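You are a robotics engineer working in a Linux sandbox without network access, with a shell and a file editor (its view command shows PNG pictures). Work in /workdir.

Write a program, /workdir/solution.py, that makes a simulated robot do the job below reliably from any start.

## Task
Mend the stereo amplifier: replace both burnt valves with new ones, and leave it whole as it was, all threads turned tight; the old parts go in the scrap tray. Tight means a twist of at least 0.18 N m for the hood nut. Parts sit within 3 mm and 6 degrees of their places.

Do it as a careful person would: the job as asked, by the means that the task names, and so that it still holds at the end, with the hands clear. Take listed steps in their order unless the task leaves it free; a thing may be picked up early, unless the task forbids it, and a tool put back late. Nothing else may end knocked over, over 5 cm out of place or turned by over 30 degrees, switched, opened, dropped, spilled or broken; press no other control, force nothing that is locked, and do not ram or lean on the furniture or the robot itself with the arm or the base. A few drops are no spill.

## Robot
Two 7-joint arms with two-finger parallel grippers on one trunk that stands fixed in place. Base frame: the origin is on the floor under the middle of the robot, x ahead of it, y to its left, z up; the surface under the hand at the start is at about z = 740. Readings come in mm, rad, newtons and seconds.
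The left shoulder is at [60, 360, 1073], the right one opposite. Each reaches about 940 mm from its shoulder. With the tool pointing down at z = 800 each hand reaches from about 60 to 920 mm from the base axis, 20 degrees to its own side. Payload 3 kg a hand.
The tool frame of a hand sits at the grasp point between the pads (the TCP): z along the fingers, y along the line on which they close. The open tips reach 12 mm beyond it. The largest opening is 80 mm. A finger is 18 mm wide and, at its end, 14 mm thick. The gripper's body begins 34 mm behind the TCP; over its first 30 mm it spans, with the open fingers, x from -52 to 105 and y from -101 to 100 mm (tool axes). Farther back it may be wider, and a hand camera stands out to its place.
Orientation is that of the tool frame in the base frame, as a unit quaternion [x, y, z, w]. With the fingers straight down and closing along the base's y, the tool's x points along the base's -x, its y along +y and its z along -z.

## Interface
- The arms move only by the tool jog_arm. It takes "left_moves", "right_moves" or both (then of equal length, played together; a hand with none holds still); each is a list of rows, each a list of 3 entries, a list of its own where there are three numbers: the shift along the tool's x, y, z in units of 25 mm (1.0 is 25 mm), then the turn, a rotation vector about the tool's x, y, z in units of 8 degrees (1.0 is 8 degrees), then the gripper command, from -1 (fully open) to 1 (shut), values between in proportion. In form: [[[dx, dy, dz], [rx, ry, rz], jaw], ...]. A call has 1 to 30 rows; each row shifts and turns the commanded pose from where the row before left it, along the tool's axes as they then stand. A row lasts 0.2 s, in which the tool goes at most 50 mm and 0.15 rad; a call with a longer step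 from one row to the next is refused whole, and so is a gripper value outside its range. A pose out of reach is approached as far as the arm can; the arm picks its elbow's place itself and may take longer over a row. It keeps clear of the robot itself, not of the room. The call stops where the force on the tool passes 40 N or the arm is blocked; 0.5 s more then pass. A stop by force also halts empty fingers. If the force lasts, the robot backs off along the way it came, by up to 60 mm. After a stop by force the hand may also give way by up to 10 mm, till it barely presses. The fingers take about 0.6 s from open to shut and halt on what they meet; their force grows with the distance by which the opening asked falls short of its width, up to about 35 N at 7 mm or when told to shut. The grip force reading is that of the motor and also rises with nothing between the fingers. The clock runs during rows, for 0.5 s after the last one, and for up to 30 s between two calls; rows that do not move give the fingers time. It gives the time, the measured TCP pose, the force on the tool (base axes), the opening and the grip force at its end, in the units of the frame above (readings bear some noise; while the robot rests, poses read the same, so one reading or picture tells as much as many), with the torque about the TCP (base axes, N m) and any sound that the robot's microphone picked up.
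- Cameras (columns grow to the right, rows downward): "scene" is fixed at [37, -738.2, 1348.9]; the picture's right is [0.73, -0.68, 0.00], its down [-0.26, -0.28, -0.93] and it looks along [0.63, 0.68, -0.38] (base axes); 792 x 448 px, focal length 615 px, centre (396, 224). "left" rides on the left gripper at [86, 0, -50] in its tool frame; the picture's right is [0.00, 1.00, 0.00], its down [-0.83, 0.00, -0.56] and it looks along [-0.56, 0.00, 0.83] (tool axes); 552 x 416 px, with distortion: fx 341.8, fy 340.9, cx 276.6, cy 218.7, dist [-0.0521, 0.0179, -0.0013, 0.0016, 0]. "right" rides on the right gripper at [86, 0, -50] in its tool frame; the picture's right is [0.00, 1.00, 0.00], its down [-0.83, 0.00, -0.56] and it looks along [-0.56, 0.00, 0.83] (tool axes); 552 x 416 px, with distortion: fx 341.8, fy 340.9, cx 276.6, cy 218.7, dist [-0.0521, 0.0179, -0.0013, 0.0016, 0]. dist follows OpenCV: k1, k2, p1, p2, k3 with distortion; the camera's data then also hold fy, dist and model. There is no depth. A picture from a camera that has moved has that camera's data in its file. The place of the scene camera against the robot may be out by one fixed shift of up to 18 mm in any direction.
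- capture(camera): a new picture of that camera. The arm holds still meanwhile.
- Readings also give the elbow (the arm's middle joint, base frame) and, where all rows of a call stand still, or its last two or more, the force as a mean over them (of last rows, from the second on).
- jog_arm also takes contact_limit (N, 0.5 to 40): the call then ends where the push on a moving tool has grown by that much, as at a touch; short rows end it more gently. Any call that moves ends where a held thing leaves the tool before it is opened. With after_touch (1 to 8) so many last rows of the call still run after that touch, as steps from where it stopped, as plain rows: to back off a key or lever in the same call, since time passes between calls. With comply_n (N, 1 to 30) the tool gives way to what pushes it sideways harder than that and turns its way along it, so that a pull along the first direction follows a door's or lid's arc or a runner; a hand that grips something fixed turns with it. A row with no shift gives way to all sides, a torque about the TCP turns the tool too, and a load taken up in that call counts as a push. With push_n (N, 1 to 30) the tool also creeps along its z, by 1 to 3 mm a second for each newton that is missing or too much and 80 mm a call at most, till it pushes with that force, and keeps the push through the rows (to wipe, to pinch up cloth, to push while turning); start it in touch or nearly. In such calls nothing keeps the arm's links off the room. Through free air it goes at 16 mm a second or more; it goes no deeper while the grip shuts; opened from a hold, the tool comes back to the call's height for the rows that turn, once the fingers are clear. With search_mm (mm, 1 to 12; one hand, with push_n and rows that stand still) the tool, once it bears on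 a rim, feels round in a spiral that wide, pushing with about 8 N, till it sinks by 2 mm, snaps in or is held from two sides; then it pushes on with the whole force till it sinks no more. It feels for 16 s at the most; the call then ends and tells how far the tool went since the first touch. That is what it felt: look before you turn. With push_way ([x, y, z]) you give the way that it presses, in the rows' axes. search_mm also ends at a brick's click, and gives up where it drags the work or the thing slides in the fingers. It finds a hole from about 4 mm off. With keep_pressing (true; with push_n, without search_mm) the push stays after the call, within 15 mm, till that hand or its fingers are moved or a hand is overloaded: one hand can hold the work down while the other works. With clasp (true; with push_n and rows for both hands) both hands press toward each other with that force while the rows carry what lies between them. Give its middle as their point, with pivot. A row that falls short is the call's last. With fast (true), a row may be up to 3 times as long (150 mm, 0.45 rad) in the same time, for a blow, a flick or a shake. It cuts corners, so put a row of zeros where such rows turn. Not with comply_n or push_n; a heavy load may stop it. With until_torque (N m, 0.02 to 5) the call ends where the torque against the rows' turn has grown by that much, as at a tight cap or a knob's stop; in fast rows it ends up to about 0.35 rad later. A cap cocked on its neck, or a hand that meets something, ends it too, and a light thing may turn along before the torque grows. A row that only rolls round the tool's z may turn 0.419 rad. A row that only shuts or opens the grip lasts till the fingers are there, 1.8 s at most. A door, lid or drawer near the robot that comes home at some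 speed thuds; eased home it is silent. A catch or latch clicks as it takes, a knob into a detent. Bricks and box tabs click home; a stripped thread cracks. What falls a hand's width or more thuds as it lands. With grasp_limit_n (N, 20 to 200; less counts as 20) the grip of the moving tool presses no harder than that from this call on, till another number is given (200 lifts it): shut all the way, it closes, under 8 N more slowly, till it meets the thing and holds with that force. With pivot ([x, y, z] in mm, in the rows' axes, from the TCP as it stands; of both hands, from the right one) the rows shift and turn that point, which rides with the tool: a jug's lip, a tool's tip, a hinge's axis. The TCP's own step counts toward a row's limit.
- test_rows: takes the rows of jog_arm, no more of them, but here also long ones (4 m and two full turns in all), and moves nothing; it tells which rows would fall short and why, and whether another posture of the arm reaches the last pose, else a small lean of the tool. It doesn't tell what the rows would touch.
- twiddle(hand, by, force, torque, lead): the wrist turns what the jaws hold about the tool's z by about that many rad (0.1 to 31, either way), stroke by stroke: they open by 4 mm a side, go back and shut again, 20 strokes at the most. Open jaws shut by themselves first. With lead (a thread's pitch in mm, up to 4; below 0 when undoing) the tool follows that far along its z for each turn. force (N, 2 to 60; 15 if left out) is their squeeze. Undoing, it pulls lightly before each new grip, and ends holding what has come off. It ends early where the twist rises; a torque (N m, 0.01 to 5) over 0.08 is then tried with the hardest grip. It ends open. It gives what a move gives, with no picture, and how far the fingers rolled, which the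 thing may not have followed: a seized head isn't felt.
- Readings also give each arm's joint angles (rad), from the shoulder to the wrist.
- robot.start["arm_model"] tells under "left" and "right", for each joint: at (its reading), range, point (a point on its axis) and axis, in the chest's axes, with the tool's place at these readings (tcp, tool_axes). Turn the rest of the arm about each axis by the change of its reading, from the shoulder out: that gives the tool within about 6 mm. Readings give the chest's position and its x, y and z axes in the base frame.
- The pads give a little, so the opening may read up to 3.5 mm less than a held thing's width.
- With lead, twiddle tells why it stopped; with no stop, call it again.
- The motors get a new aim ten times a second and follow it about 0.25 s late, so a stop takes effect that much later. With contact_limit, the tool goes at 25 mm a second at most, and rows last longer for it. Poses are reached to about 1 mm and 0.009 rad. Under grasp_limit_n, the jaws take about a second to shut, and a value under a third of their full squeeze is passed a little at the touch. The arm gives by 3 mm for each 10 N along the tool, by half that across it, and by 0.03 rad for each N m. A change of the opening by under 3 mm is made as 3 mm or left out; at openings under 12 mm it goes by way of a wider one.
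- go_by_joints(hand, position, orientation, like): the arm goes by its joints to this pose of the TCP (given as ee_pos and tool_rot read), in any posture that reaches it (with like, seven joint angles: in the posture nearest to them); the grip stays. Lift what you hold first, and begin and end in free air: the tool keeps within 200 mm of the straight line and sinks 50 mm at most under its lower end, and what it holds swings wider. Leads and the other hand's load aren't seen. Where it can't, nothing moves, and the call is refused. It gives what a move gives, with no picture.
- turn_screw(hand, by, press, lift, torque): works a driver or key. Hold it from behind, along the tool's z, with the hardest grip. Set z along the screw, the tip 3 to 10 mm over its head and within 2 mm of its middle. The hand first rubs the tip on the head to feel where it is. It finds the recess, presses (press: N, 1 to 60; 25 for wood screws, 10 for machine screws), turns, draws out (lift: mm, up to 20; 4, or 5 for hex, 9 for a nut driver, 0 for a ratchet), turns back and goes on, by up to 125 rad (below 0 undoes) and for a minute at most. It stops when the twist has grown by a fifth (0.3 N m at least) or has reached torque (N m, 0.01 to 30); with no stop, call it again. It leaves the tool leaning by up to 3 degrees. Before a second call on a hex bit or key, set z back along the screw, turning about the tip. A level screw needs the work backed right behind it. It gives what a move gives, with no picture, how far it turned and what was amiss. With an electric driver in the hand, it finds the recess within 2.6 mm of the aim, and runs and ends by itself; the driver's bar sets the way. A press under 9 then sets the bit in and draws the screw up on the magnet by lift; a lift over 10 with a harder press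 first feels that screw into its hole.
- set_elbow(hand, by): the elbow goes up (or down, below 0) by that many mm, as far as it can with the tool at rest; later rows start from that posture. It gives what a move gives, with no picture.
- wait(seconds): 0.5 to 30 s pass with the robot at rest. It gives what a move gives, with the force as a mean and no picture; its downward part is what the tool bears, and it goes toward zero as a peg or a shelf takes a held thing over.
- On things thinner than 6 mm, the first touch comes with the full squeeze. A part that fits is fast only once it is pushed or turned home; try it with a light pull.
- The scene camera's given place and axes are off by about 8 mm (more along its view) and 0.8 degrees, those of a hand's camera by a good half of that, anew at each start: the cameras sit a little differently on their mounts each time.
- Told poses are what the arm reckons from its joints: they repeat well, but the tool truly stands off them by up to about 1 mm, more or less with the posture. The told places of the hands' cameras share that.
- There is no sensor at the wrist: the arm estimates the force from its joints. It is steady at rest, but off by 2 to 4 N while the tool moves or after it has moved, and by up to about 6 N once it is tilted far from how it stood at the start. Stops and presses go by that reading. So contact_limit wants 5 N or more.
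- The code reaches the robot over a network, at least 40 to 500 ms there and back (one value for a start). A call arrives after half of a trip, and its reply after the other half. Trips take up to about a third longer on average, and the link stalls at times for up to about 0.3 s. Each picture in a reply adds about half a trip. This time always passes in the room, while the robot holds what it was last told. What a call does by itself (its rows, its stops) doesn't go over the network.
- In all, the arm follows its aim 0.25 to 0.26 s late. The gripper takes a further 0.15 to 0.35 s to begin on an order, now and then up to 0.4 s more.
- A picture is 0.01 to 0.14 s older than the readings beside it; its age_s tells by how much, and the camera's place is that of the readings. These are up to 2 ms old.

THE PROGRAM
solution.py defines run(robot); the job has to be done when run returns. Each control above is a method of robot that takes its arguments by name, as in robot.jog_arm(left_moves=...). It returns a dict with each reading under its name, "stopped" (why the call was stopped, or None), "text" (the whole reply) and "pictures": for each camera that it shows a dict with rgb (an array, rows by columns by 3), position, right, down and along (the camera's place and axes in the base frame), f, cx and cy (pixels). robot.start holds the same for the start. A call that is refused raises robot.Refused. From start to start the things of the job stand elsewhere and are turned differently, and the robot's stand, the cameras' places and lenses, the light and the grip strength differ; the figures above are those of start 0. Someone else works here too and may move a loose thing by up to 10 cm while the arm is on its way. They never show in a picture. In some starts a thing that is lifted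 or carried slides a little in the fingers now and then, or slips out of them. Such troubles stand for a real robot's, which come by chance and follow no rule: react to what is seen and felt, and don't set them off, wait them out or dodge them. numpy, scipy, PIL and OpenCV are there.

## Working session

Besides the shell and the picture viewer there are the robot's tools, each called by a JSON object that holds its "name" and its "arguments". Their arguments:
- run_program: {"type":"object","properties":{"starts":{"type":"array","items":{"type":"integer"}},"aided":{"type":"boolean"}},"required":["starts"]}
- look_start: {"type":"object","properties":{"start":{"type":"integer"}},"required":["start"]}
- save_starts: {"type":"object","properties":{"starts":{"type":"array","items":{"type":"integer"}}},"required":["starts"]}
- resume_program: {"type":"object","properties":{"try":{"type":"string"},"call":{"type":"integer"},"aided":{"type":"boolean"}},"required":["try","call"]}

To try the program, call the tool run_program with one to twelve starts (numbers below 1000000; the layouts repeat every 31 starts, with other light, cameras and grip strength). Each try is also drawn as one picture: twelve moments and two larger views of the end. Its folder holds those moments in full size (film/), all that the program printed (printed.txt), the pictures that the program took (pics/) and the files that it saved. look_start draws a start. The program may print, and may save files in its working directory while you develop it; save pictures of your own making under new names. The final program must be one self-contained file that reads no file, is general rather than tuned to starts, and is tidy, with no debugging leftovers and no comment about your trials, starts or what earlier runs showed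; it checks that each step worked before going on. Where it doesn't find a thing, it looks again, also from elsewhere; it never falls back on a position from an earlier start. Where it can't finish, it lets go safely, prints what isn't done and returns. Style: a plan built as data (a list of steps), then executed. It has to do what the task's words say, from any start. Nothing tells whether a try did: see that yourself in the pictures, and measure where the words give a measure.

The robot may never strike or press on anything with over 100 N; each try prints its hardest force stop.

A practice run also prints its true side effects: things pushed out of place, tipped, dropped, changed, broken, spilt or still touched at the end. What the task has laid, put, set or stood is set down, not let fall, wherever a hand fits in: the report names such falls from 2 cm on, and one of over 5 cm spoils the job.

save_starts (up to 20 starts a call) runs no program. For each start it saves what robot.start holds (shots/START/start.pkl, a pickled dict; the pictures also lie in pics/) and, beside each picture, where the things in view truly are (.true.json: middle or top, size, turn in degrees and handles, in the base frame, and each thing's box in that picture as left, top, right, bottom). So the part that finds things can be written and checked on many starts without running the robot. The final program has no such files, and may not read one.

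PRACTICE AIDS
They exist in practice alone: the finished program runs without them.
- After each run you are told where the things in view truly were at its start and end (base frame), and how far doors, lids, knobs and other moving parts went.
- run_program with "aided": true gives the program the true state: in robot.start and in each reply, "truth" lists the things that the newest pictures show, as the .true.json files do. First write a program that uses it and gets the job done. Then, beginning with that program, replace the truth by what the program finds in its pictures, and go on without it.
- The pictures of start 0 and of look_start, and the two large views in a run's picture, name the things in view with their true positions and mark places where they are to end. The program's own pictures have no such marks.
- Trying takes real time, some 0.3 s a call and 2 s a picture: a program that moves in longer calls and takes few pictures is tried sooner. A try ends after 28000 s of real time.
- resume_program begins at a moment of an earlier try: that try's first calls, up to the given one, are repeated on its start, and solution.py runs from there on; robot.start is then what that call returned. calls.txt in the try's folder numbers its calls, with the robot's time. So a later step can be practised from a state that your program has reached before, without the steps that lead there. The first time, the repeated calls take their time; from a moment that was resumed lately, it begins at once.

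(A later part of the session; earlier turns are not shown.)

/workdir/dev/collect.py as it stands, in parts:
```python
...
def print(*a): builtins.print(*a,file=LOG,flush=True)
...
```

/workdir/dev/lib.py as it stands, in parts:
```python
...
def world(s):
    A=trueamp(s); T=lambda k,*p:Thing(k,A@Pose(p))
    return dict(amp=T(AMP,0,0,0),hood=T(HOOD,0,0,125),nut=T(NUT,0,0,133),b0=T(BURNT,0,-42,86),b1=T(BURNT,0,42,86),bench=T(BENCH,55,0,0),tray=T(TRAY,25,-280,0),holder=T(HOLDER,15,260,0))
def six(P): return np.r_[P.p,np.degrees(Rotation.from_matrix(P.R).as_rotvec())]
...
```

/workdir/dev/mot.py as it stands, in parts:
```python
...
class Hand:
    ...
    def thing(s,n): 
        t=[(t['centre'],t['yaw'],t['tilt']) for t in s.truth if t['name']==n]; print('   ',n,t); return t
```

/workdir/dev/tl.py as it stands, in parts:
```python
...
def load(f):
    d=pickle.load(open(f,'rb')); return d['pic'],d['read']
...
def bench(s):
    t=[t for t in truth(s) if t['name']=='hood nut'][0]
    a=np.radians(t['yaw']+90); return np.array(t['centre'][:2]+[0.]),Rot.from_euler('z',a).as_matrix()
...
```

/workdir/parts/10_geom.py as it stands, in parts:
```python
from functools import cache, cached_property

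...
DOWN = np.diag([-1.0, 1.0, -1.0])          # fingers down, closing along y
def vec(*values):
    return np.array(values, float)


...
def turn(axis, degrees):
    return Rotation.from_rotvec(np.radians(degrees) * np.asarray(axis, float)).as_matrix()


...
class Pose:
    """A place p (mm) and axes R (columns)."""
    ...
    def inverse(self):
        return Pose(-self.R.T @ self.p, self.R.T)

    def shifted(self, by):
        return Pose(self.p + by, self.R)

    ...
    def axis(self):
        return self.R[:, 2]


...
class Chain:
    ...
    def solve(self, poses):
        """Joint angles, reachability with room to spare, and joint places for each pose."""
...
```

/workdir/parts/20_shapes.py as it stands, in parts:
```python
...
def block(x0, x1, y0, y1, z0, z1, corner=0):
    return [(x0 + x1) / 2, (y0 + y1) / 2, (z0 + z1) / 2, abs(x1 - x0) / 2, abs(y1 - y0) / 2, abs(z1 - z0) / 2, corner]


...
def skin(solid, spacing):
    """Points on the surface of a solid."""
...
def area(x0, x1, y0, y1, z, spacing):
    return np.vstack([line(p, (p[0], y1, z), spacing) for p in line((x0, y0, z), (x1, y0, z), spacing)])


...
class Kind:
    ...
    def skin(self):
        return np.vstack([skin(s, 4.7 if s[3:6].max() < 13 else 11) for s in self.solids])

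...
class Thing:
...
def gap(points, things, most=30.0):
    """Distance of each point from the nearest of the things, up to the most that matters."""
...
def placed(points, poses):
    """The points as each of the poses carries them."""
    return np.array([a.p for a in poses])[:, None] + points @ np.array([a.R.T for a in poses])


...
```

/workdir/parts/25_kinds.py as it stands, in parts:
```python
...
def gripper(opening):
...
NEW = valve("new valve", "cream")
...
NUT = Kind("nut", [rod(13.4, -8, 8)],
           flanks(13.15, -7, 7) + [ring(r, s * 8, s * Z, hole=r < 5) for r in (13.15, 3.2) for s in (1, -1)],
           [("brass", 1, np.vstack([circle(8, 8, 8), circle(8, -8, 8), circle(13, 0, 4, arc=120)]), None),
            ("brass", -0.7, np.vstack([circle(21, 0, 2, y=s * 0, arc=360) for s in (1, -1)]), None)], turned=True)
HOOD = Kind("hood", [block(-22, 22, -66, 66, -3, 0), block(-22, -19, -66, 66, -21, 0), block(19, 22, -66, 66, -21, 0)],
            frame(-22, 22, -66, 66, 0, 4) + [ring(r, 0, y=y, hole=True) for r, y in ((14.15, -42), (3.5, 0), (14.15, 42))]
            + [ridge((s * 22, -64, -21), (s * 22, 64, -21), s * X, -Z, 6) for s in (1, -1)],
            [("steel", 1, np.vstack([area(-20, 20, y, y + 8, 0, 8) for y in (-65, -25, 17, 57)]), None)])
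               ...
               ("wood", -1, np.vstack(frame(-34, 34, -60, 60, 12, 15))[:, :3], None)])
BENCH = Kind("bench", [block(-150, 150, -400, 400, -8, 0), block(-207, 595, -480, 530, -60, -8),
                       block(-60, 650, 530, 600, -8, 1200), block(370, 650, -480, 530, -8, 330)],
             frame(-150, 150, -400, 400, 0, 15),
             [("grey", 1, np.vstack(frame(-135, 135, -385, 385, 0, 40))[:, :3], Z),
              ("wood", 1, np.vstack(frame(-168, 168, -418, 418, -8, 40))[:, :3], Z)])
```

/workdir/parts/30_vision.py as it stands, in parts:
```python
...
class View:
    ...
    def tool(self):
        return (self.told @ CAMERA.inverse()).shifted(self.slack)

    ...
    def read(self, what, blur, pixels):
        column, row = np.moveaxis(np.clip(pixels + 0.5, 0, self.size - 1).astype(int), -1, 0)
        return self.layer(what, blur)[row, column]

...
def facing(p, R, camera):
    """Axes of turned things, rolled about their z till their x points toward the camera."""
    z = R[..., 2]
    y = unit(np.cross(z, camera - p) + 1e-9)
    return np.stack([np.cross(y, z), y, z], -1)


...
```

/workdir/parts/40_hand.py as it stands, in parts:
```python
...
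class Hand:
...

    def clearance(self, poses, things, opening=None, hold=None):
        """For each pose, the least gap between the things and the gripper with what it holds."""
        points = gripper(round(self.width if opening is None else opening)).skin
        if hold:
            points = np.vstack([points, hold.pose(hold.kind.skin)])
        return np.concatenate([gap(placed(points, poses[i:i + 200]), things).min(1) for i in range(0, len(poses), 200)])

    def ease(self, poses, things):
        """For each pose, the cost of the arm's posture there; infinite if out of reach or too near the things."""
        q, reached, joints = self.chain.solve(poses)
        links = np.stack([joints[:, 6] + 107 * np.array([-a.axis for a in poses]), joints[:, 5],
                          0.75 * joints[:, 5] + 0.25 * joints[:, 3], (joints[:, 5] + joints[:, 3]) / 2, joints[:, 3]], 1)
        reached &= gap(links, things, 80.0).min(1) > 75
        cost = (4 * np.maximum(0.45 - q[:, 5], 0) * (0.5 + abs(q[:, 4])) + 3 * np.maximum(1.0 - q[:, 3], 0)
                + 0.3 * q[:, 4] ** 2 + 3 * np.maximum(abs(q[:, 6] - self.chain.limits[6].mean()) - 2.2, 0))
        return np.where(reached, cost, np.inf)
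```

View /workdir/v/a.png

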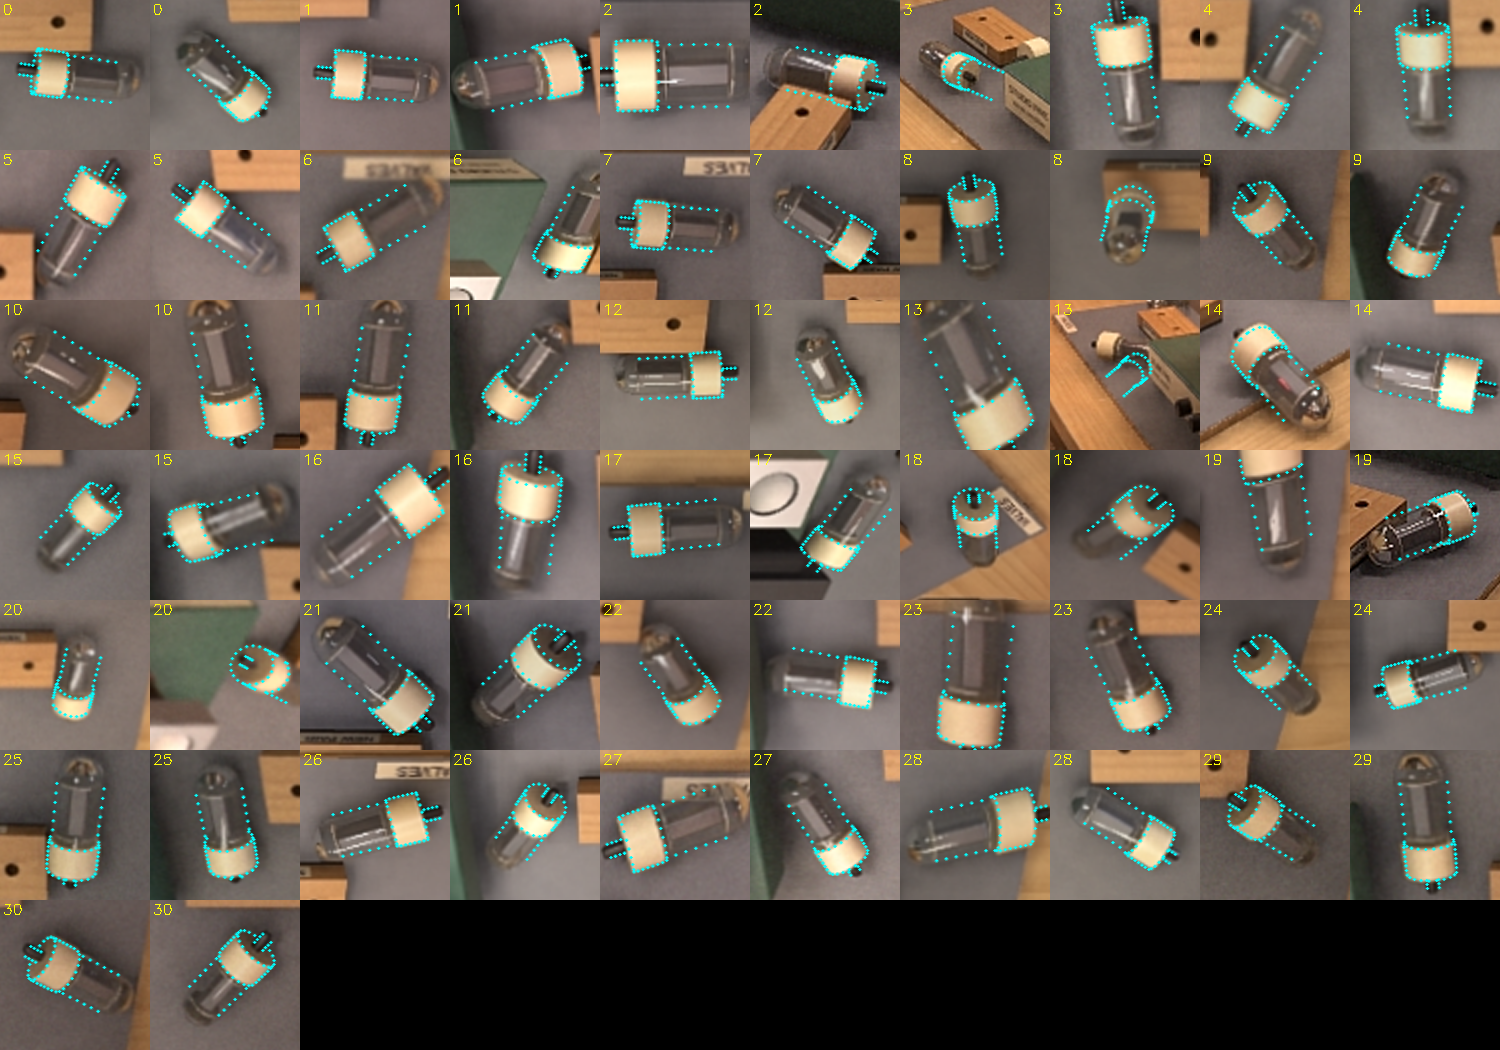

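```bash
cd /workdir && python - <<'E'
exec(open('/workdir/dev/lib.py').read())
o=pickle.load(open('v/allvalves.pkl','rb'))
o[3][0]=(o[3][0][0],turn(Z,95)@turn(Y,92)); o[13][1]=(o[13][1][0],turn(Z,-90)@turn(Y,92))
pickle.dump(o,open('v/allvalves.pkl','wb'))
print(len(gripper(36).skin),len(NEW.skin),len(HOOD.skin),len(NUT.skin))
E
python - <<'E'
s=open('/workdir/parts/40_hand.py').read()
i=s.index("    def clearance("); j=s.index("    def ease(")
s=s[:i]+s[j:]
open('/workdir/parts/40_hand.py','w').write(s)
E
cat > parts/45_plan.py <<'E'


# ---------------------------------------------------------------- planning grips

Grasp = namedtuple("Grasp", "tool width cost")            # the tool's pose in the thing's frame
Plan = namedtuple("Plan", "cost hand grasp pick goal place")
STAND_OFF = 55                                             # mm from which a hand comes in along its fingers


def clearance(poses, things, opening, load=None):
    """For each pose, the least gap between the things and the gripper with its load (given in the tool's frame)."""
    points = gripper(round(opening)).skin
    if load:
        points = np.vstack([points, load.pose(load.kind.skin)])
    margin = 4.0 * (points[:, 2] < -34.5)
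    gaps = (gap(placed(points[::17], poses), things) - margin[::17]).min(1)
    free = np.flatnonzero(gaps > -3)
    for part in np.array_split(free, len(free) // 150 + 1) if len(free) else ():
        gaps[part] = (gap(placed(points, [poses[i] for i in part]), things) - margin).min(1)
    return gaps


def least_opening(kind):
    return np.ptp([kind.low[0], kind.high[0]]) + 5


@cache
def grasps(kind):
    """The ways to hold a kind of thing. A lean above zero puts the camera on the side of its foot."""
    if kind is HOOD:
        ways = [(side, lean, (0, y, -7), 44, 0, abs(y) / 15 + abs(lean) / 20)
                for side in (90, -90) for lean in (-40, -20, 0, 20, 40) for y in (-48, -24, 0, 24, 48)]
    elif kind is NUT:
        ways = [(0, lean, (0, 0, 0), 26, back, 3 * (lean != 0) + abs(back - 7.5) / 3)
                for lean in (-90, -45, 0, 45, 90, 135) for back in (4, 7.5, 11)]
    else:
        ways = [(0, lean, (0, 0, z), width, back, cost + back ** 2 / 40 + 0.5 * (lean < 0))
                for lean in (-90, -75, -60, -15, 0, 15, 30, 45, 55, 65, 75, 90, 105)
                for z, width, cost in ((-20, 32, 0.6), (6, 28, 0), (14, 28, 0.15), (22, 28, 0.5), (30, 28, 1.2))
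                for back in (0, 4, 7, 10)]
    found = [Grasp(Pose(p, turn(Z, side) @ turn(Y, -lean) @ DOWN) @ Pose((0, 0, -back)), width, cost)
             for side, lean, p, width, back, cost in ways]
    return [g for g in found if clearance([g.tool], [Thing(kind, Pose())], g.width + 3)[0] > 0.8]


def stances(kind, places, ways):
    """The tool poses from above that hold a thing at the places: pose, index of the place, index of the grasp."""
    spins = [Pose(R=turn(Z, a)) for a in range(0, 360, 15 if kind.turned else 360)]
    tools, found = np.array([g.tool.R for g in ways]), []
    for i, place in enumerate(places):
        if kind.turned:
            place = Pose(place.p, facing(place.p, place.R, place.p + vec(100, 30, 1000)))
        for spun in (place @ spin for spin in spins):
            _, side, ahead = (spun.R[2] @ tools).T
            found += [(spun @ ways[j].tool, i, j) for j in np.flatnonzero((ahead < -0.2) & (abs(side) < 0.55))]
    return found


def posture_cost(hand, poses, things):
    return hand.ease(poses, things) + vec(*(3 * abs(a.R[2, 1]) + 1.5 * (1 + a.axis[2]) ** 2 for a in poses))


def crowding_cost(hand, poses, things, opening):
    """How tight it is to come in to each pose along the fingers, and to leave it straight up."""
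    gaps = clearance(poses, things, opening)
    costs = np.where(gaps > 0.3, 0.25 * np.maximum(4 - gaps, 0) ** 2, np.inf)
    for shift in (lambda a: -20 * a.axis, lambda a: -STAND_OFF * a.axis, lambda a: STAND_OFF * Z):
        free = np.flatnonzero(np.isfinite(costs))
        if len(free):
            moved = [poses[i].shifted(shift(poses[i])) for i in free]
            costs[free] += 0.2 * hand.ease(moved, things) + np.where(clearance(moved, things, opening) > 0.3, 0, np.inf)
    return costs


def plan_place(hand, kind, ways, goals, things):
    """The cheapest way to bring a thing, held in one of the ways, to one of the goals (pose, cost)."""
    best = Plan(np.inf, hand, None, None, None, None)
    found = stances(kind, [pose for pose, _ in goals], ways) if ways else []
    costs = vec(*(goals[i][1] + ways[j].cost for _, i, j in found))
    order = np.argsort(costs)
    for batch in (order[n:n + 2000] for n in range(0, len(order), 2000)):
        if costs[batch[0]] > best.cost:
            break
        costs[batch] += posture_cost(hand, [found[k][0] for k in batch], things)
        batch = batch[np.argsort(costs[batch])]
        for part in (batch[n:n + 60] for n in range(0, len(batch), 60)):
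            if costs[part[0]] >= best.cost:
                break
            costs[part] += crowding_cost(hand, [found[k][0] for k in part], things, least_opening(kind))
            k = part[costs[part].argmin()]
            if costs[k] < best.cost:
                pose, i, j = found[k]
                best = Plan(costs[k], hand, ways[j], None, goals[i][0], pose)
    return best


def plan_picks(hand, thing, things):
    """For each grasp in which the hand can take the thing: the grasp with the cost added, and the tool's pose."""
    ways = grasps(thing.kind)
    found = stances(thing.kind, [thing.pose], ways)
    if not found:
        return {}
    poses = [pose for pose, _, _ in found]
    costs = posture_cost(hand, poses, things)
    reached = np.flatnonzero(np.isfinite(costs))
    if len(reached):
        costs[reached] += crowding_cost(hand, [poses[k] for k in reached], things, least_opening(thing.kind))
    best = {found[k][2]: k for k in np.argsort(-costs) if np.isfinite(costs[k])}
    return {ways[j]._replace(cost=ways[j].cost + costs[k]): poses[k] for j, k in best.items()}


def plan_move(hand, thing, goals, things):
    picks = plan_picks(hand, thing, things)
    plan = plan_place(hand, thing.kind, list(picks), goals, things)
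    return plan._replace(pick=picks.get(plan.grasp))
E
sed -i '1i from collections import namedtuple' parts/10_geom.py
cat >> dev/lib.py <<'E'
class Fake:
    def __init__(s,n): s.start=pickle.load(open(f'/workdir/shots/{n%31}/start.pkl','rb'))
def desc(p,thing=None):
    if not np.isfinite(p.cost): return 'none'
    g=p.grasp.tool; lean=np.degrees(np.arctan2(g.axis[0],-g.axis[2])); back=-g.p[0]/g.axis[0] if abs(g.axis[0])>.01 else 0
    q=p.hand.chain.solve([p.pick or p.place,p.place])[0]
    return f'{p.hand.name[0]} cost {p.cost:.1f} (pick {p.grasp.cost:.1f}) lean {lean:.0f} z {(g.p+back*g.axis)[2]:.0f} back {back:.0f} side {np.degrees(np.arcsin((p.pick or p.place).R[2,1])):.0f} q4567 {q[0,3:].round(1)} {q[1,3:].round(1)}'
E
cat > dev/p1.py <<'E'
exec(open('/workdir/dev/lib.py').read())
VV=pickle.load(open('v/allvalves.pkl','rb')); print(len(grasps(NEW)),len(grasps(NUT)),len(grasps(HOOD)))
for s in range(int(sys.argv[1]),31,2):
    W=world(s); H=[Hand(Fake(s),n) for n in('left','right')]; A=W['amp'].pose
    V=[Thing(NEW,Pose(*a)) for a in VV[s]]
    for i in(0,1):
        t=time.time(); things=[W[n] for n in('amp','bench','tray','holder')]+[V[1-i]]
        p=min((plan_move(h,V[i],[(A@Pose((0,42*(1-2*i),86)),0)],things) for h in H),key=lambda p:p.cost)
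        pk=min([g.cost for h in H for g in plan_picks(h,V[i],things)],default=np.inf)
        print(s,i,desc(p),'| best pick %.1f'%pk,'%.1fs'%(time.time()-t),flush=True)
E
export OMP_NUM_THREADS=1; (python dev/p1.py 0 > v/p0.txt 2>&1 & python dev/p1.py 1 > v/p1.txt 2>&1; wait); sort -n v/p0.txt v/p1.txt
```

```text
2110 224 286 44
0 0 l cost 6.6 (pick 3.8) lean -75 z 14 back 7 side 10 q4567 [ 1.3  0.4  0.8 -2.1] [1.7 2.  0.8 0.5] | best pick 1.4 1.8s
0 1 none | best pick 2.6 1.0s
1 0 l cost 5.0 (pick 1.8) lean -75 z 6 back 4 side -5 q4567 [ 1.5  0.3  0.9 -1.7] [ 1.8 -2.1  0.9 -0.5] | best pick 1.2 3.0s
1 1 r cost 2.4 (pick 1.3) lean -60 z 22 back 0 side 6 q4567 [ 1.2 -0.1  1.  -1. ] [1.7 1.  1.2 0.8] | best pick 0.3 8.2s
2 0 l cost 4.5 (pick 3.8) lean 55 z 30 back 7 side 6 q4567 [1.9 0.8 0.8 0.9] [ 1.9  1.   1.1 -2.4] | best pick 1.2 3.2s
2 1 none | best pick inf 0.8s
3 0 l cost 4.7 (pick 4.1) lean 55 z 30 back 7 side 6 q4567 [2.3 1.1 0.7 0.8] [ 1.7  0.9  1.2 -2.3] | best pick 1.0 4.1s
3 1 none | best pick inf 0.8s
4 0 r cost 5.7 (pick 4.4) lean 45 z 30 back 7 side 4 q4567 [ 0.9 -0.8  1.1 -1.3] [ 2.   0.9  1.  -2.3] | best pick 3.6 2.4s
4 1 none | best pick 6.1 1.0s
5 0 l cost 11.5 (pick 5.8) lean 55 z 6 back 10 side -4 q4567 [ 1.7 -0.2  1.3 -0.4] [ 2.2  2.1  0.6 -2.6] | best pick 0.7 1.8s
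5 1 l cost 3.2 (pick 1.8) lean -75 z 14 back 4 side -3 q4567 [ 1.7  0.2  0.9 -2.4] [ 1.4 -1.1  1.6 -0.7] | best pick 0.7 2.9s
6 0 l cost 4.5 (pick 3.7) lean 45 z 14 back 7 side 6 q4567 [2.2 1.5 0.7 0.6] [ 1.5  0.7  1.1 -2.1] | best pick 1.2 3.2s
6 1 r cost 3.7 (pick 3.1) lean 55 z 30 back 7 side 2 q4567 [ 1.5 -1.   0.5 -1.4] [ 1.5  0.8  1.4 -2.3] | best pick 1.7 2.6s
7 0 l cost 5.2 (pick 1.9) lean -75 z 6 back 4 side -5 q4567 [ 2.1  0.4  0.6 -2. ] [ 1.9 -2.2  0.9 -0.4] | best pick 1.2 3.3s
7 1 r cost 6.7 (pick 3.7) lean -75 z 6 back 7 side -11 q4567 [ 1.5 -0.4  0.4  0.1] [2.1 2.1 1.  0.3] | best pick 0.6 4.2s
8 0 l cost 10.6 (pick 7.1) lean -75 z 30 back 10 side 15 q4567 [ 1.3  0.3  1.1 -3.2] [1.8 1.8 0.9 0.6] | best pick 4.8 1.3s
8 1 l cost 0.2 (pick 0.2) lean 0 z 14 back 0 side 0 q4567 [ 1.7 -0.   0.7  0.8] [ 1.2 -0.1  1.  -0.4] | best pick 0.2 18.8s
9 0 l cost 7.8 (pick 4.3) lean -75 z 30 back 10 side -2 q4567 [ 1.1  0.1  1.2 -2.6] [1.8 1.8 0.9 0.6] | best pick 0.5 3.1s
9 1 l cost 4.4 (pick 2.9) lean -75 z 14 back 4 side -4 q4567 [ 2.   0.2  0.2 -0.5] [ 1.1 -1.2  1.4 -0.9] | best pick 1.6 3.4s
10 0 l cost 3.9 (pick 3.3) lean 55 z 30 back 7 side -4 q4567 [ 1.9 -1.   0.7 -1. ] [ 1.1  0.8  1.3 -2.1] | best pick 1.2 3.4s
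10 1 r cost 3.2 (pick 2.7) lean 45 z 6 back 4 side 1 q4567 [ 1.5 -1.5  0.4 -1.1] [ 1.5  0.8  1.  -2.1] | best pick 0.4 8.2s
11 0 r cost 5.3 (pick 4.1) lean 45 z 30 back 7 side 2 q4567 [ 0.7 -0.8  0.9 -1.5] [ 1.7  0.9  0.9 -2.1] | best pick 1.2 3.9s
11 1 l cost 3.9 (pick 2.1) lean -75 z 6 back 4 side -5 q4567 [ 1.8  0.3  0.3 -0.7] [ 1.  -1.2  1.5 -0.9] | best pick 1.2 1.6s
12 0 none | best pick 4.7 1.0s
12 1 none | best pick 0.9 0.9s
13 0 r cost 2.6 (pick 1.2) lean -75 z 14 back 4 side 1 q4567 [ 1.1 -0.3  0.6  0.6] [ 1.7 -1.1  1.7 -0.5] | best pick 0.5 4.8s
13 1 none | best pick 0.9 3.8s
14 0 r cost 4.2 (pick 2.6) lean -75 z 14 back 4 side -2 q4567 [ 1.2 -0.7  0.8  1.7] [ 1.3 -1.2  1.5 -0.8] | best pick 0.6 5.3s
14 1 none | best pick 0.7 1.8s
15 0 l cost 8.1 (pick 4.9) lean -75 z 6 back 7 side -10 q4567 [ 1.4 -0.3  1.  -3.5] [ 1.9 -2.2  0.9 -0.4] | best pick 0.7 2.4s
15 1 l cost 7.2 (pick 4.3) lean -60 z -20 back 10 side -6 q4567 [ 2.   0.9  0.5 -1.9] [ 1.4 -1.2  1.1 -0.9] | best pick 1.3 2.4s
16 0 l cost 3.5 (pick 2.5) lean 45 z 14 back 7 side -5 q4567 [ 2.1 -0.4  1.2 -0.4] [ 2.3  1.1  0.9 -2.5] | best pick 1.1 3.9s
16 1 none | best pick 4.9 1.2s
17 0 l cost 3.8 (pick 3.0) lean 45 z 14 back 7 side 6 q4567 [1.9 1.  1.  0.8] [ 1.4  0.7  1.2 -2.2] | best pick 1.2 4.2s
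17 1 l cost 5.3 (pick 3.7) lean -75 z 30 back 7 side -3 q4567 [ 1.7  0.1  0.3 -0.3] [ 1.4 -1.3  1.4 -0.8] | best pick 3.7 1.1s
18 0 r cost 3.0 (pick 1.7) lean -75 z 14 back 4 side -0 q4567 [ 1.2 -0.   1.2 -3.1] [ 2.  -1.   1.6 -0.4] | best pick 0.4 3.5s
18 1 none | best pick 5.1 0.8s
19 0 l cost 2.3 (pick 1.9) lean 45 z 22 back 7 side 0 q4567 [1.3 0.2 1.6 0.2] [ 1.7  0.8  1.  -2.2] | best pick 0.4 3.9s
19 1 none | best pick 1.2 2.3s
20 0 l cost 12.6 (pick 8.4) lean -60 z -20 back 10 side -2 q4567 [ 1.7  0.1 -0.  -0.2] [ 1.6 -2.1  0.5 -0.7] | best pick 1.8 1.5s
20 1 none | best pick inf 0.8s
21 0 r cost 2.7 (pick 1.2) lean -75 z 14 back 4 side 3 q4567 [ 1.3 -0.1  0.5  0.2] [ 1.3 -1.2  1.6 -0.8] | best pick 0.5 5.7s
21 1 none | best pick 1.5 1.1s
22 0 l cost 6.4 (pick 5.8) lean 55 z 30 back 7 side -2 q4567 [ 1.9 -1.5  0.3 -1. ] [ 1.5  0.9  1.3 -2.3] | best pick 0.5 4.2s
22 1 none | best pick 0.9 1.6s
23 0 r cost 3.4 (pick 1.8) lean -75 z 14 back 4 side -3 q4567 [ 1.  -0.4  0.9  1.4] [ 1.  -1.1  1.6 -0.9] | best pick 1.1 6.0s
23 1 none | best pick 3.4 0.9s
24 0 l cost 4.5 (pick 1.3) lean -75 z 6 back 4 side -3 q4567 [ 1.3  0.1  1.1 -2.6] [1.9 2.1 0.9 0.4] | best pick 0.5 2.7s
24 1 l cost 3.8 (pick 2.1) lean -75 z 6 back 7 side -6 q4567 [ 1.5  0.3  0.8 -1.4] [ 1.3 -1.3  1.3 -0.8] | best pick 1.4 1.5s
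25 0 l cost 7.3 (pick 5.1) lean -60 z 14 back 4 side -2 q4567 [ 2.2 -0.2 -0.3  0. ] [1.8 2.  0.5 0.6] | best pick 1.0 3.3s
25 1 none | best pick inf 1.0s
26 0 l cost 5.2 (pick 3.5) lean 55 z 14 back 10 side 9 q4567 [ 1.6 -0.7  1.  -0.6] [ 1.7  1.6  0.5 -2.3] | best pick 0.7 2.4s
26 1 none | best pick 3.9 0.6s
27 0 l cost 4.3 (pick 3.3) lean 45 z 14 back 7 side 6 q4567 [2.5 1.2 0.9 0.4] [ 2.2  0.9  1.  -2.5] | best pick 1.9 4.1s
27 1 none | best pick inf 0.7s
28 0 r cost 4.1 (pick 2.6) lean -75 z 6 back 7 side -9 q4567 [ 0.9 -0.   0.7 -1. ] [ 1.4 -1.2  1.6 -0.7] | best pick 0.7 4.3s
28 1 none | best pick 1.2 2.2s
29 0 l cost 8.0 (pick 4.4) lean -75 z 30 back 10 side -4 q4567 [ 1.6  0.3  1.1 -2.5] [2.2 1.9 1.1 0.4] | best pick 0.4 3.7s
29 1 r cost 2.5 (pick 2.1) lean 45 z 14 back 4 side 2 q4567 [ 1.4 -1.3  0.6 -1.1] [ 1.7  0.8  1.  -2.2] | best pick 1.1 5.0s
30 0 l cost 5.0 (pick 2.1) lean -75 z 6 back 4 side -4 q4567 [ 0.8  0.2  1.3 -2. ] [ 1.5 -2.   0.8 -0.6] | best pick 0.6 2.0s
30 1 none | best pick 0.9 1.1s
236 18 42
236 18 42
```

```bash
cd /workdir && python - <<'E'
s=open('parts/25_kinds.py').read()
s=s.replace('''BENCH = Kind("bench", [block(-150, 150, -400, 400, -8, 0), block(-207, 595, -480, 530, -60, -8),
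                       block(-60, 650, 530, 600, -8, 1200), block(370, 650, -480, 530, -8, 330)],''','''BENCH = Kind("bench", [block(-150, 150, -400, 400, -8, 0), block(-207, 595, -480, 530, -60, -8)],''')
s+='''SIDE_WALL = Kind("wall", [block(-60, 650, 530, 600, -8, 1200)])             # these two in the bench's frame
BACK = Kind("back of the bench", [block(370, 650, -480, 530, -8, 330)])
IDLE_ARM = Kind("idle arm", [block(-120, 120, -120, 120, -420, 20, 60)])
'''
open('parts/25_kinds.py','w').write(s)
s=open('dev/lib.py').read()
s=s.replace("bench=T(BENCH,55,0,0),","bench=T(BENCH,55,0,0),wall=T(SIDE_WALL,55,0,0),back=T(BACK,55,0,0),")
open('dev/lib.py','w').write(s)
E
cat > parts/45_plan.py <<'E'


# ---------------------------------------------------------------- planning grips

Grasp = namedtuple("Grasp", "tool width firm cost")        # tool: its pose in the thing's frame
Stance = namedtuple("Stance", "cost goal grasp tool")      # the thing's pose, and the tool's that holds it there
Plan = namedtuple("Plan", "cost hand pick place")
STAND_OFF = 55                                             # mm from which a hand comes in along its fingers


def clearance(poses, things, opening, load=None, most=6.0):
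    """For each pose, the least gap between the things and the gripper with its load (given in the tool's frame)."""
    points = gripper(round(opening)).skin
    if load:
        points = np.vstack([points, load.pose(load.kind.skin)])
    margin = 3.0 * (points[:, 2] < -34.5)                  # the body's points lie farther apart than the fingers'
    gaps = (gap(placed(points[::17], poses), things, most + 3) - margin[::17]).min(1)
    free = np.flatnonzero(gaps > -3)
    for part in (free[n:n + 100] for n in range(0, len(free), 100)):
        gaps[part] = (gap(placed(points, [poses[i] for i in part]), things, most + 3) - margin).min(1)
    return gaps


@cache
def grasps(kind):
    """The ways to hold a kind of thing. A lean above zero puts the camera on the side of its foot."""
    if kind is HOOD:
        ways = [(side, lean, (0, y, -7), 0, 44, abs(y) < 30, abs(y) / 15 + abs(lean) / 20)
                for side in (90, -90) for lean in (-40, -20, 0, 20, 40) for y in (-48, -24, 0, 24, 48)]
    elif kind is NUT:
        ways = [(0, lean, (0, 0, 0), back, 26, lean == 0 and back == 7.5, (lean != 0) + abs(back - 7.5) / 3)
                for lean in (-135, -90, -45, -20, 0, 20, 45, 90, 135) for back in (4, 7.5, 11)]
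    else:
        ways = [(0, lean, (0, 0, z), back, width, -20 < lean < 70 and z > 0 and back < 8, cost + back ** 2 / 45)
                for lean in (-120, -105, -90, -75, -60, -15, 0, 15, 30, 45, 55, 65, 75, 90, 105, 120, 135)
                for z, width, cost in ((-20, 32, 0.3), (6, 28, 0), (14, 28, 0.15), (22, 28, 0.5), (30, 28, 1.2))
                for back in (0, 4, 7, 10, 13, 16, 18)]
    found = [Grasp(Pose(p, turn(Z, side) @ turn(Y, -lean) @ DOWN) @ Pose((0, 0, -back)), *rest)
             for side, lean, p, back, *rest in ways]
    return [g for g in found if clearance([g.tool], [Thing(kind, Pose())], g.width + 3)[0] > 0.8]


def crowding(hand, poses, widths, things):
    """The cost of coming in to each pose along the fingers and of leaving it straight up; infinite if blocked."""
    costs = np.zeros(len(poses))
    for back, up in ((0, 0), (20, 0), (STAND_OFF, 0), (0, STAND_OFF)):
        for width in set(widths[np.isfinite(costs)]):
            free = np.flatnonzero(np.isfinite(costs) & (widths == width))
            moved = [poses[i].shifted(up * Z - back * poses[i].axis) for i in free]
            gaps = clearance(moved, things, width + 5)
            costs[free] += np.where(gaps > 0.3, 0.2 * np.maximum(4 - gaps, 0) ** 2 * (back + up == 0), np.inf)
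            if back + up == STAND_OFF:
                costs[free] += 0.2 * hand.ease(moved, things)
    return costs


def stances(hand, kind, goals, ways, things, limit=25):
    """Yields, cheapest first, how the hand can hold a thing at the goals (pose, cost), once per goal and grasp."""
    if not goals or not ways:
        return
    p, R = np.array([a.p for a, _ in goals]), np.array([a.R for a, _ in goals])
    if kind.turned:
        R = facing(p, R, p + vec(1, 0, 1000))
    R = R[:, None] @ np.array([turn(Z, a) for a in np.arange(0, 360, 7.5 if kind.turned else 360)])
    _, side, ahead = np.einsum("isk,jkl->lisj", R[:, :, 2], np.array([g.tool.R for g in ways]))
    goal, spin, way = np.nonzero((ahead < -0.2) & (abs(side) < 0.5))
    costs = (vec(*(cost for _, cost in goals))[goal] + vec(*(g.cost for g in ways))[way]
             + (4 * abs(side) + 1.5 * (1 + ahead) ** 2)[goal, spin, way])
    widths, stage = vec(*(g.width for g in ways))[way], np.zeros(len(costs), int)
    while len(costs) and costs.min() < limit:
        first = costs.argmin()
        batch = np.flatnonzero((stage == stage[first]) & (costs < limit))
        batch = batch[np.argsort(costs[batch], kind="stable")][:(1000, 60, 1)[stage[first]]]
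        poses = [Pose(p[goal[k]], R[goal[k], spin[k]]) @ ways[way[k]].tool for k in batch]
        if stage[first] == 2:
            yield Stance(costs[first], goals[goal[first]][0], ways[way[first]], poses[0])
            costs[(goal == goal[first]) & (way == way[first])] = np.inf
        else:
            costs[batch] += crowding(hand, poses, widths[batch], things) if stage[first] else hand.ease(poses, things)
            stage[batch] += 1


def plan_move(hand, thing, goals, ways, things, limit=25):
    """The cheapest way for the hand to take the thing and bring it to one of the goals; or None."""
    picks = {s.grasp.tool: s for s in islice(stances(hand, thing.kind, [(thing.pose, 0)], ways, things, limit), 40)}
    ways = [s.grasp._replace(cost=s.cost) for s in picks.values()]
    for place in stances(hand, thing.kind, goals, ways, things, limit):
        return Plan(place.cost, hand, picks[place.grasp.tool], place)
    return None


def plan_halts(hand, kind, halts, goals, ways, things):
    """Those halts (pose, cost) from which the hand can bring a thing on to a goal, with the whole cost of that."""
    ways = [s.grasp._replace(cost=s.cost) for s in islice(stances(hand, kind, goals, ways, things), 100)]
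    found = {}
    for stance in islice(stances(hand, kind, halts, ways, things), 60):
        found.setdefault(stance.goal, stance.cost)
    return list(found.items())


def free_places(thing, bench, things, lying):
    """Poses (with costs) in which the thing may rest on the mat, the roomy and the near ones cheapest."""
    kind, height = thing.kind, -thing.kind.low[0 if lying else 2]
    spots = bench.pose(area(-120, 120, -370, 370, height, 20))
    if lying:
        attitudes = [turn(Z, a) @ turn(Y, 92) for a in range(0, 360, 20)]
    else:
        attitudes = [turn(Z, bench.pose.yaw + a) for a in range(0, 360, 360 if kind.turned else 45)]
    poses = [Pose(p, R) for p in spots for R in attitudes]
    points = placed(kind.skin[::len(kind.skin) // 25], poses)
    room = gap(points, [t for t in things if t is not bench], 60.0).min(1)
    room = np.minimum(room, 25 + (BENCH.high - abs(bench.pose.inverse()(points)))[..., :2].min((1, 2)))
    costs = (60 - room) / 20 + vec(*(np.linalg.norm((a.p - thing.pose.p)[:2]) for a in poses)) / 200
    return [(poses[i], costs[i]) for i in np.argsort(costs)[:500] if room[i] > 25]
E
sed -i 's/^from functools import cache, cached_property/&\nfrom itertools import islice/' parts/10_geom.py
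python - <<'E'
s=open('/workdir/dev/lib.py').read()
i=s.index('def desc(')
s=s[:i]+'''def desc(p):
    if not p: return 'none'
    g=p.pick.grasp.tool; lean=np.degrees(np.arctan2(g.axis[0],-g.axis[2])); back=-g.p[0]/g.axis[0] if abs(g.axis[0])>.01 else 0
    q=p.hand.chain.solve([p.pick.tool,p.place.tool])[0]
    return f'{p.hand.name[0]} {p.cost:.1f} (pick {p.pick.cost:.1f}) lean {lean:.0f} z {(g.p+back*g.axis)[2]:.0f} back {back:.0f} side {np.degrees(np.arcsin(p.pick.tool.R[2,1])):.0f} q567 {q[0,4:].round(1)} {q[1,4:].round(1)}'
def idle(h): return Thing(IDLE_ARM,Pose((380,-h.side*400,1080),DOWN))
def bestp(ps): return min([p for p in ps if p],key=lambda p:p.cost,default=None)
'''
open('/workdir/dev/lib.py','w').write(s)
E
cat > dev/p1.py <<'E'
exec(open('/workdir/dev/lib.py').read())
VV=pickle.load(open('v/allvalves.pkl','rb')); firm=[g for g in grasps(NEW) if g.firm]
for s in eval(sys.argv[1]):
    W=world(s); H=[Hand(Fake(s),n) for n in('left','right')]; A=W['amp'].pose
    V=[Thing(NEW,Pose(*a)) for a in VV[s]]
    for i in(0,1):
        t=time.time(); things=[W[n] for n in('amp','bench','tray','holder','wall','back')]+[V[1-i]]
        goals=[(A@Pose((0,42*(1-2*i),86)),0)]
        p=bestp(plan_move(h,V[i],goals,firm,things+[idle(h)],6) for h in H); t1=time.time()
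        if p: print(s,i,'direct',desc(p),'%.1fs'%(t1-t),flush=True); continue
        F=free_places(V[i],W['bench'],things,True)
        halts=sum((plan_halts(h,NEW,F,goals,firm,things+[idle(h)]) for h in H),[]); t2=time.time()
        p=bestp(plan_move(h,V[i],halts,grasps(NEW),things+[idle(h)]) for h in H)
        print(s,i,'relay',len(F),len(halts),'%.1f'%min([c for _,c in halts],default=99),desc(p),p and A.inverse()(p.place.goal.p)[:2].round(),'%.1f %.1f %.1fs'%(t1-t,t2-t1,time.time()-t2),flush=True)
E
export OMP_NUM_THREADS=1; (python dev/p1.py 'range(0,31,2)' > v/p0.txt 2>&1 & python dev/p1.py 'range(1,31,2)' > v/p1.txt 2>&1; wait); sort -n v/p0.txt v/p1.txt
```

```text
Still running in the background as job /tmp/bash_jobs.1000/2083291a69f1 (pid 2945).
```

```bash
cd /workdir && sort -n v/p0.txt v/p1.txt
```

```text
0 0 relay 455 16 2.1 l 3.4 (pick 1.0) lean 75 z 22 back 4 side 0 q567 [0.3 1.1 1.1] [-0.2  0.9 -1.9] [125. 360.] 0.3 32.5 1.3s
0 1 relay 476 26 4.4 l 6.5 (pick 1.3) lean 90 z 6 back 4 side 7 q567 [ 0.   0.8 -2.4] [-0.   0.5 -2.1] [-55. 360.] 0.1 47.4 1.8s
1 0 relay 500 53 2.0 l 2.3 (pick 0.1) lean -90 z 6 back 0 side -0 q567 [ 0.   0.7 -1.5] [-0.   0.9 -1.5] [125. 240.] 0.3 29.3 1.4s
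1 1 direct l 2.6 (pick 0.0) lean 45 z 6 back -0 side -0 q567 [-0.3  0.9 -0.8] [-1.1  0.7  1.9] 1.3s
2 0 direct l 4.0 (pick 3.2) lean 55 z 30 back 4 side 0 q567 [0.9 0.7 0.8] [ 1.1  1.1 -2.4] 0.7s
2 1 relay 447 48 3.0 l 10.2 (pick 6.6) lean -90 z -20 back 16 side -7 q567 [-0.3  0.5 -2.6] [-0.   0.2  0.4] [-35. 360.] 0.1 33.8 2.8s
3 0 direct l 2.3 (pick 1.9) lean 45 z 22 back 4 side 0 q567 [1.3 0.8 0.5] [ 0.8  1.1 -2.3] 0.5s
3 1 relay 500 42 4.0 l 10.8 (pick 6.7) lean 75 z 22 back 13 side -22 q567 [ 0.5  0.9 -0.1] [0.3 0.9 1.3] [165. 220.] 0.2 41.8 3.0s
4 0 direct r 3.6 (pick 2.9) lean 45 z 30 back 7 side 0 q567 [-0.9  1.1 -1.2] [ 0.9  0.9 -2.3] 0.6s
4 1 relay 497 42 1.8 l 7.0 (pick 4.6) lean -105 z 6 back 7 side 15 q567 [ 0.1  0.2 -2.8] [-0.1  1.2 -0.2] [125. 220.] 0.1 26.5 3.1s
5 0 relay 467 42 2.3 l 2.7 (pick 0.4) lean 90 z 6 back 4 side -0 q567 [-0.   0.4 -0.6] [-0.   0.6 -1.1] [105. 360.] 0.3 26.1 2.0s
5 1 direct l 3.3 (pick 2.6) lean 45 z 30 back 7 side 0 q567 [0.5 1.5 0.6] [ 1.   0.8 -2.2] 0.7s
6 0 direct l 2.6 (pick 2.3) lean 45 z 22 back 4 side 0 q567 [1.7 0.7 0.5] [ 0.7  1.1 -2.1] 0.5s
6 1 direct r 2.7 (pick 2.2) lean 55 z 30 back 4 side 0 q567 [-1.   0.5 -1.4] [ 0.8  1.3 -2.3] 0.6s
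7 0 relay 500 60 2.2 l 2.5 (pick 0.2) lean -90 z 6 back 0 side -0 q567 [ 0.   0.4 -1.6] [ 0.   0.4 -2.7] [-55. 360.] 0.3 29.6 2.1s
7 1 relay 500 36 4.4 l 4.6 (pick 0.1) lean 90 z 6 back -0 side -0 q567 [-0.1  0.4 -1.7] [-0.1  0.8 -1.6] [125. 360.] 0.4 42.4 1.6s
8 0 relay 500 24 2.5 l 6.6 (pick 4.0) lean -90 z 30 back 4 side -0 q567 [ 0.   0.7 -2.9] [-0.   0.9  1.1] [145. 360.] 0.2 33.3 2.4s
8 1 direct l 0.2 (pick 0.2) lean 0 z 14 back 0 side 0 q567 [-0.   0.7  0.6] [-0.1  1.  -0.3] 3.7s
9 0 relay 500 33 2.2 l 2.3 (pick 0.1) lean 90 z 6 back -0 side 0 q567 [0.  0.7 0.6] [-0.   0.9 -1.7] [125. 360.] 0.2 30.4 1.1s
9 1 direct r 2.4 (pick 2.1) lean 45 z 14 back 4 side 0 q567 [-0.8  1.1 -1.3] [ 0.7  1.2 -2.1] 0.8s
10 0 direct l 2.8 (pick 2.3) lean 55 z 30 back 4 side -0 q567 [-1.1  0.6 -0.9] [ 0.8  1.2 -2.1] 0.7s
10 1 direct r 2.7 (pick 2.4) lean 45 z 6 back 4 side -0 q567 [-1.5  0.4 -1.1] [ 0.7  1.3 -2.2] 1.0s
11 0 direct r 4.1 (pick 3.5) lean 45 z 30 back 7 side 0 q567 [-0.9  0.8 -1.4] [ 0.9  0.9 -2.1] 0.6s
11 1 relay 500 35 3.9 l 4.3 (pick 0.4) lean -90 z 6 back 4 side -0 q567 [-0.   0.6 -0.4] [-0.   1.  -1.2] [165. 220.] 0.2 42.0 2.7s
12 0 relay 471 23 2.1 l 6.7 (pick 4.6) lean 90 z 6 back 10 side -23 q567 [ 0.   1.3 -1.4] [-0.   0.7 -1.4] [105. 360.] 0.1 25.8 2.3s
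12 1 relay 477 37 4.1 l 6.1 (pick 0.7) lean -105 z -20 back 4 side 0 q567 [0.1 1.1 0.4] [0.2 1.  1.3] [165. 260.] 0.1 42.1 2.0s
13 0 direct l 5.4 (pick 4.8) lean 45 z 14 back 7 side -0 q567 [-2.2  0.6 -0.3] [ 1.   0.9 -2.3] 0.9s
13 1 relay 480 50 2.4 r 3.3 (pick 0.5) lean -90 z 14 back 4 side 0 q567 [-0.2  0.5 -0.6] [-0.1  1.   1.2] [145. 220.] 0.3 25.7 2.4s
14 0 direct r 3.6 (pick 2.2) lean 30 z 14 back 4 side 0 q567 [-1.5  1.1 -0.8] [-0.8  0.6  1.7] 1.0s
14 1 relay 500 38 3.8 l 4.3 (pick 0.4) lean 90 z 6 back 4 side -0 q567 [-0.1  0.6 -1.5] [-0.   0.7 -1.4] [125. 320.] 0.2 42.1 1.4s
15 0 relay 500 42 2.0 l 2.2 (pick 0.1) lean 90 z 6 back -0 side -0 q567 [-0.   0.7 -0.6] [-0.1  0.8 -1.6] [125. 360.] 0.2 28.5 1.0s
15 1 relay 371 47 3.2 l 3.8 (pick 0.3) lean -90 z -20 back 0 side -0 q567 [-0.   0.5 -1. ] [-0.   0.4  0.5] [-55. 360.] 0.2 26.1 3.3s
16 0 direct l 1.8 (pick 1.2) lean 45 z 22 back 4 side -0 q567 [-0.5  1.2 -0.3] [ 1.   0.9 -2.4] 0.8s
16 1 relay 500 65 2.1 l 6.9 (pick 4.5) lean 90 z -20 back 10 side -15 q567 [ 0.7  0.3 -0.4] [-0.1  0.4 -2.9] [165. 240.] 0.2 17.4 3.9s
17 0 direct l 1.9 (pick 1.6) lean 45 z 22 back 4 side 0 q567 [1.  0.9 0.6] [ 0.7  1.3 -2.2] 0.6s
17 1 relay 500 34 3.8 l 6.3 (pick 2.5) lean -75 z 22 back 7 side -8 q567 [ 0.3  0.4 -0.4] [ 0.3  0.7 -1.2] [145. 220.] 0.2 44.3 2.1s
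18 0 relay 500 65 2.8 r 3.2 (pick 0.4) lean 90 z 6 back 4 side 0 q567 [-0.1  0.7  0. ] [-0.1  0.6 -2.8] [-55. 360.] 0.2 15.7 2.5s
18 1 relay 500 42 1.9 r 6.1 (pick 4.1) lean 105 z 30 back 7 side -8 q567 [-0.4  0.5  1.4] [ 0.3  0.7 -1.6] [145. 220.] 0.1 6.1 2.4s
19 0 direct l 1.9 (pick 1.4) lean 45 z 14 back 7 side 0 q567 [0.2 1.6 0.2] [ 0.8  1.  -2.2] 0.6s
19 1 relay 500 54 3.2 r 3.6 (pick 0.4) lean 90 z -20 back -0 side 0 q567 [-0.1  0.8 -0.2] [-0.2  0.7 -1.2] [-55. 200.] 0.2 41.0 2.8s
20 0 relay 500 14 2.2 l 3.9 (pick 0.8) lean -90 z -20 back 0 side -0 q567 [-0.   0.8 -0.1] [-0.   0.6  1.1] [-55. 360.] 0.1 31.9 2.3s
20 1 relay 499 22 3.3 l 11.4 (pick 6.2) lean -90 z -20 back 13 side -8 q567 [-0.   1.2 -1.9] [-0.1  0.7 -1.1] [105. 220.] 0.1 47.8 2.1s
21 0 direct l 2.6 (pick 2.2) lean 45 z 22 back 4 side -0 q567 [-1.6  0.7 -0.5] [ 0.7  1.1 -2.1] 1.0s
21 1 relay 500 36 4.2 l 5.7 (pick 1.2) lean 105 z 6 back 4 side -0 q567 [ 0.1  0.3 -0.6] [ 0.2  0.8 -1.9] [125. 360.] 0.1 42.9 4.3s
22 0 direct l 5.6 (pick 4.2) lean 55 z 22 back 7 side -8 q567 [-1.3  0.4 -1.2] [ 1.6  0.6 -2.4] 0.6s
22 1 relay 484 44 3.9 l 4.7 (pick 0.4) lean 105 z 6 back 4 side -0 q567 [ 0.2  0.7 -1.7] [ 0.2  0.7 -2.6] [-55. 360.] 0.1 44.4 2.0s
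23 0 direct r 3.4 (pick 3.3) lean 30 z 30 back 4 side 0 q567 [-1.3  1.  -0.9] [ 0.4  1.2 -2.1] 0.9s
23 1 relay 500 35 3.9 l 6.0 (pick 1.9) lean -105 z -20 back 7 side -7 q567 [0.2 1.  0.3] [-0.2  1.1 -1. ] [145. 220.] 0.2 44.3 2.5s
24 0 relay 500 20 2.2 l 2.6 (pick 0.4) lean -90 z 6 back 4 side -0 q567 [ 0.   0.7 -2.6] [-0.   0.9  1.4] [125. 360.] 0.1 31.7 1.2s
24 1 relay 500 34 3.9 l 4.3 (pick 0.4) lean -75 z 6 back 4 side -0 q567 [ 0.3  0.6 -1.4] [ 0.2  0.7 -1.2] [145. 220.] 0.3 45.1 1.8s
25 0 relay 500 37 2.4 l 2.6 (pick 0.1) lean -90 z 6 back 0 side -0 q567 [-0.   0.5 -0.1] [-0.   0.9  1.4] [125. 360.] 0.4 32.3 1.1s
26 0 direct l 4.1 (pick 2.2) lean 55 z 14 back 7 side -0 q567 [-0.6  1.1 -0.8] [ 1.6  0.5 -2.2] 0.5s
```

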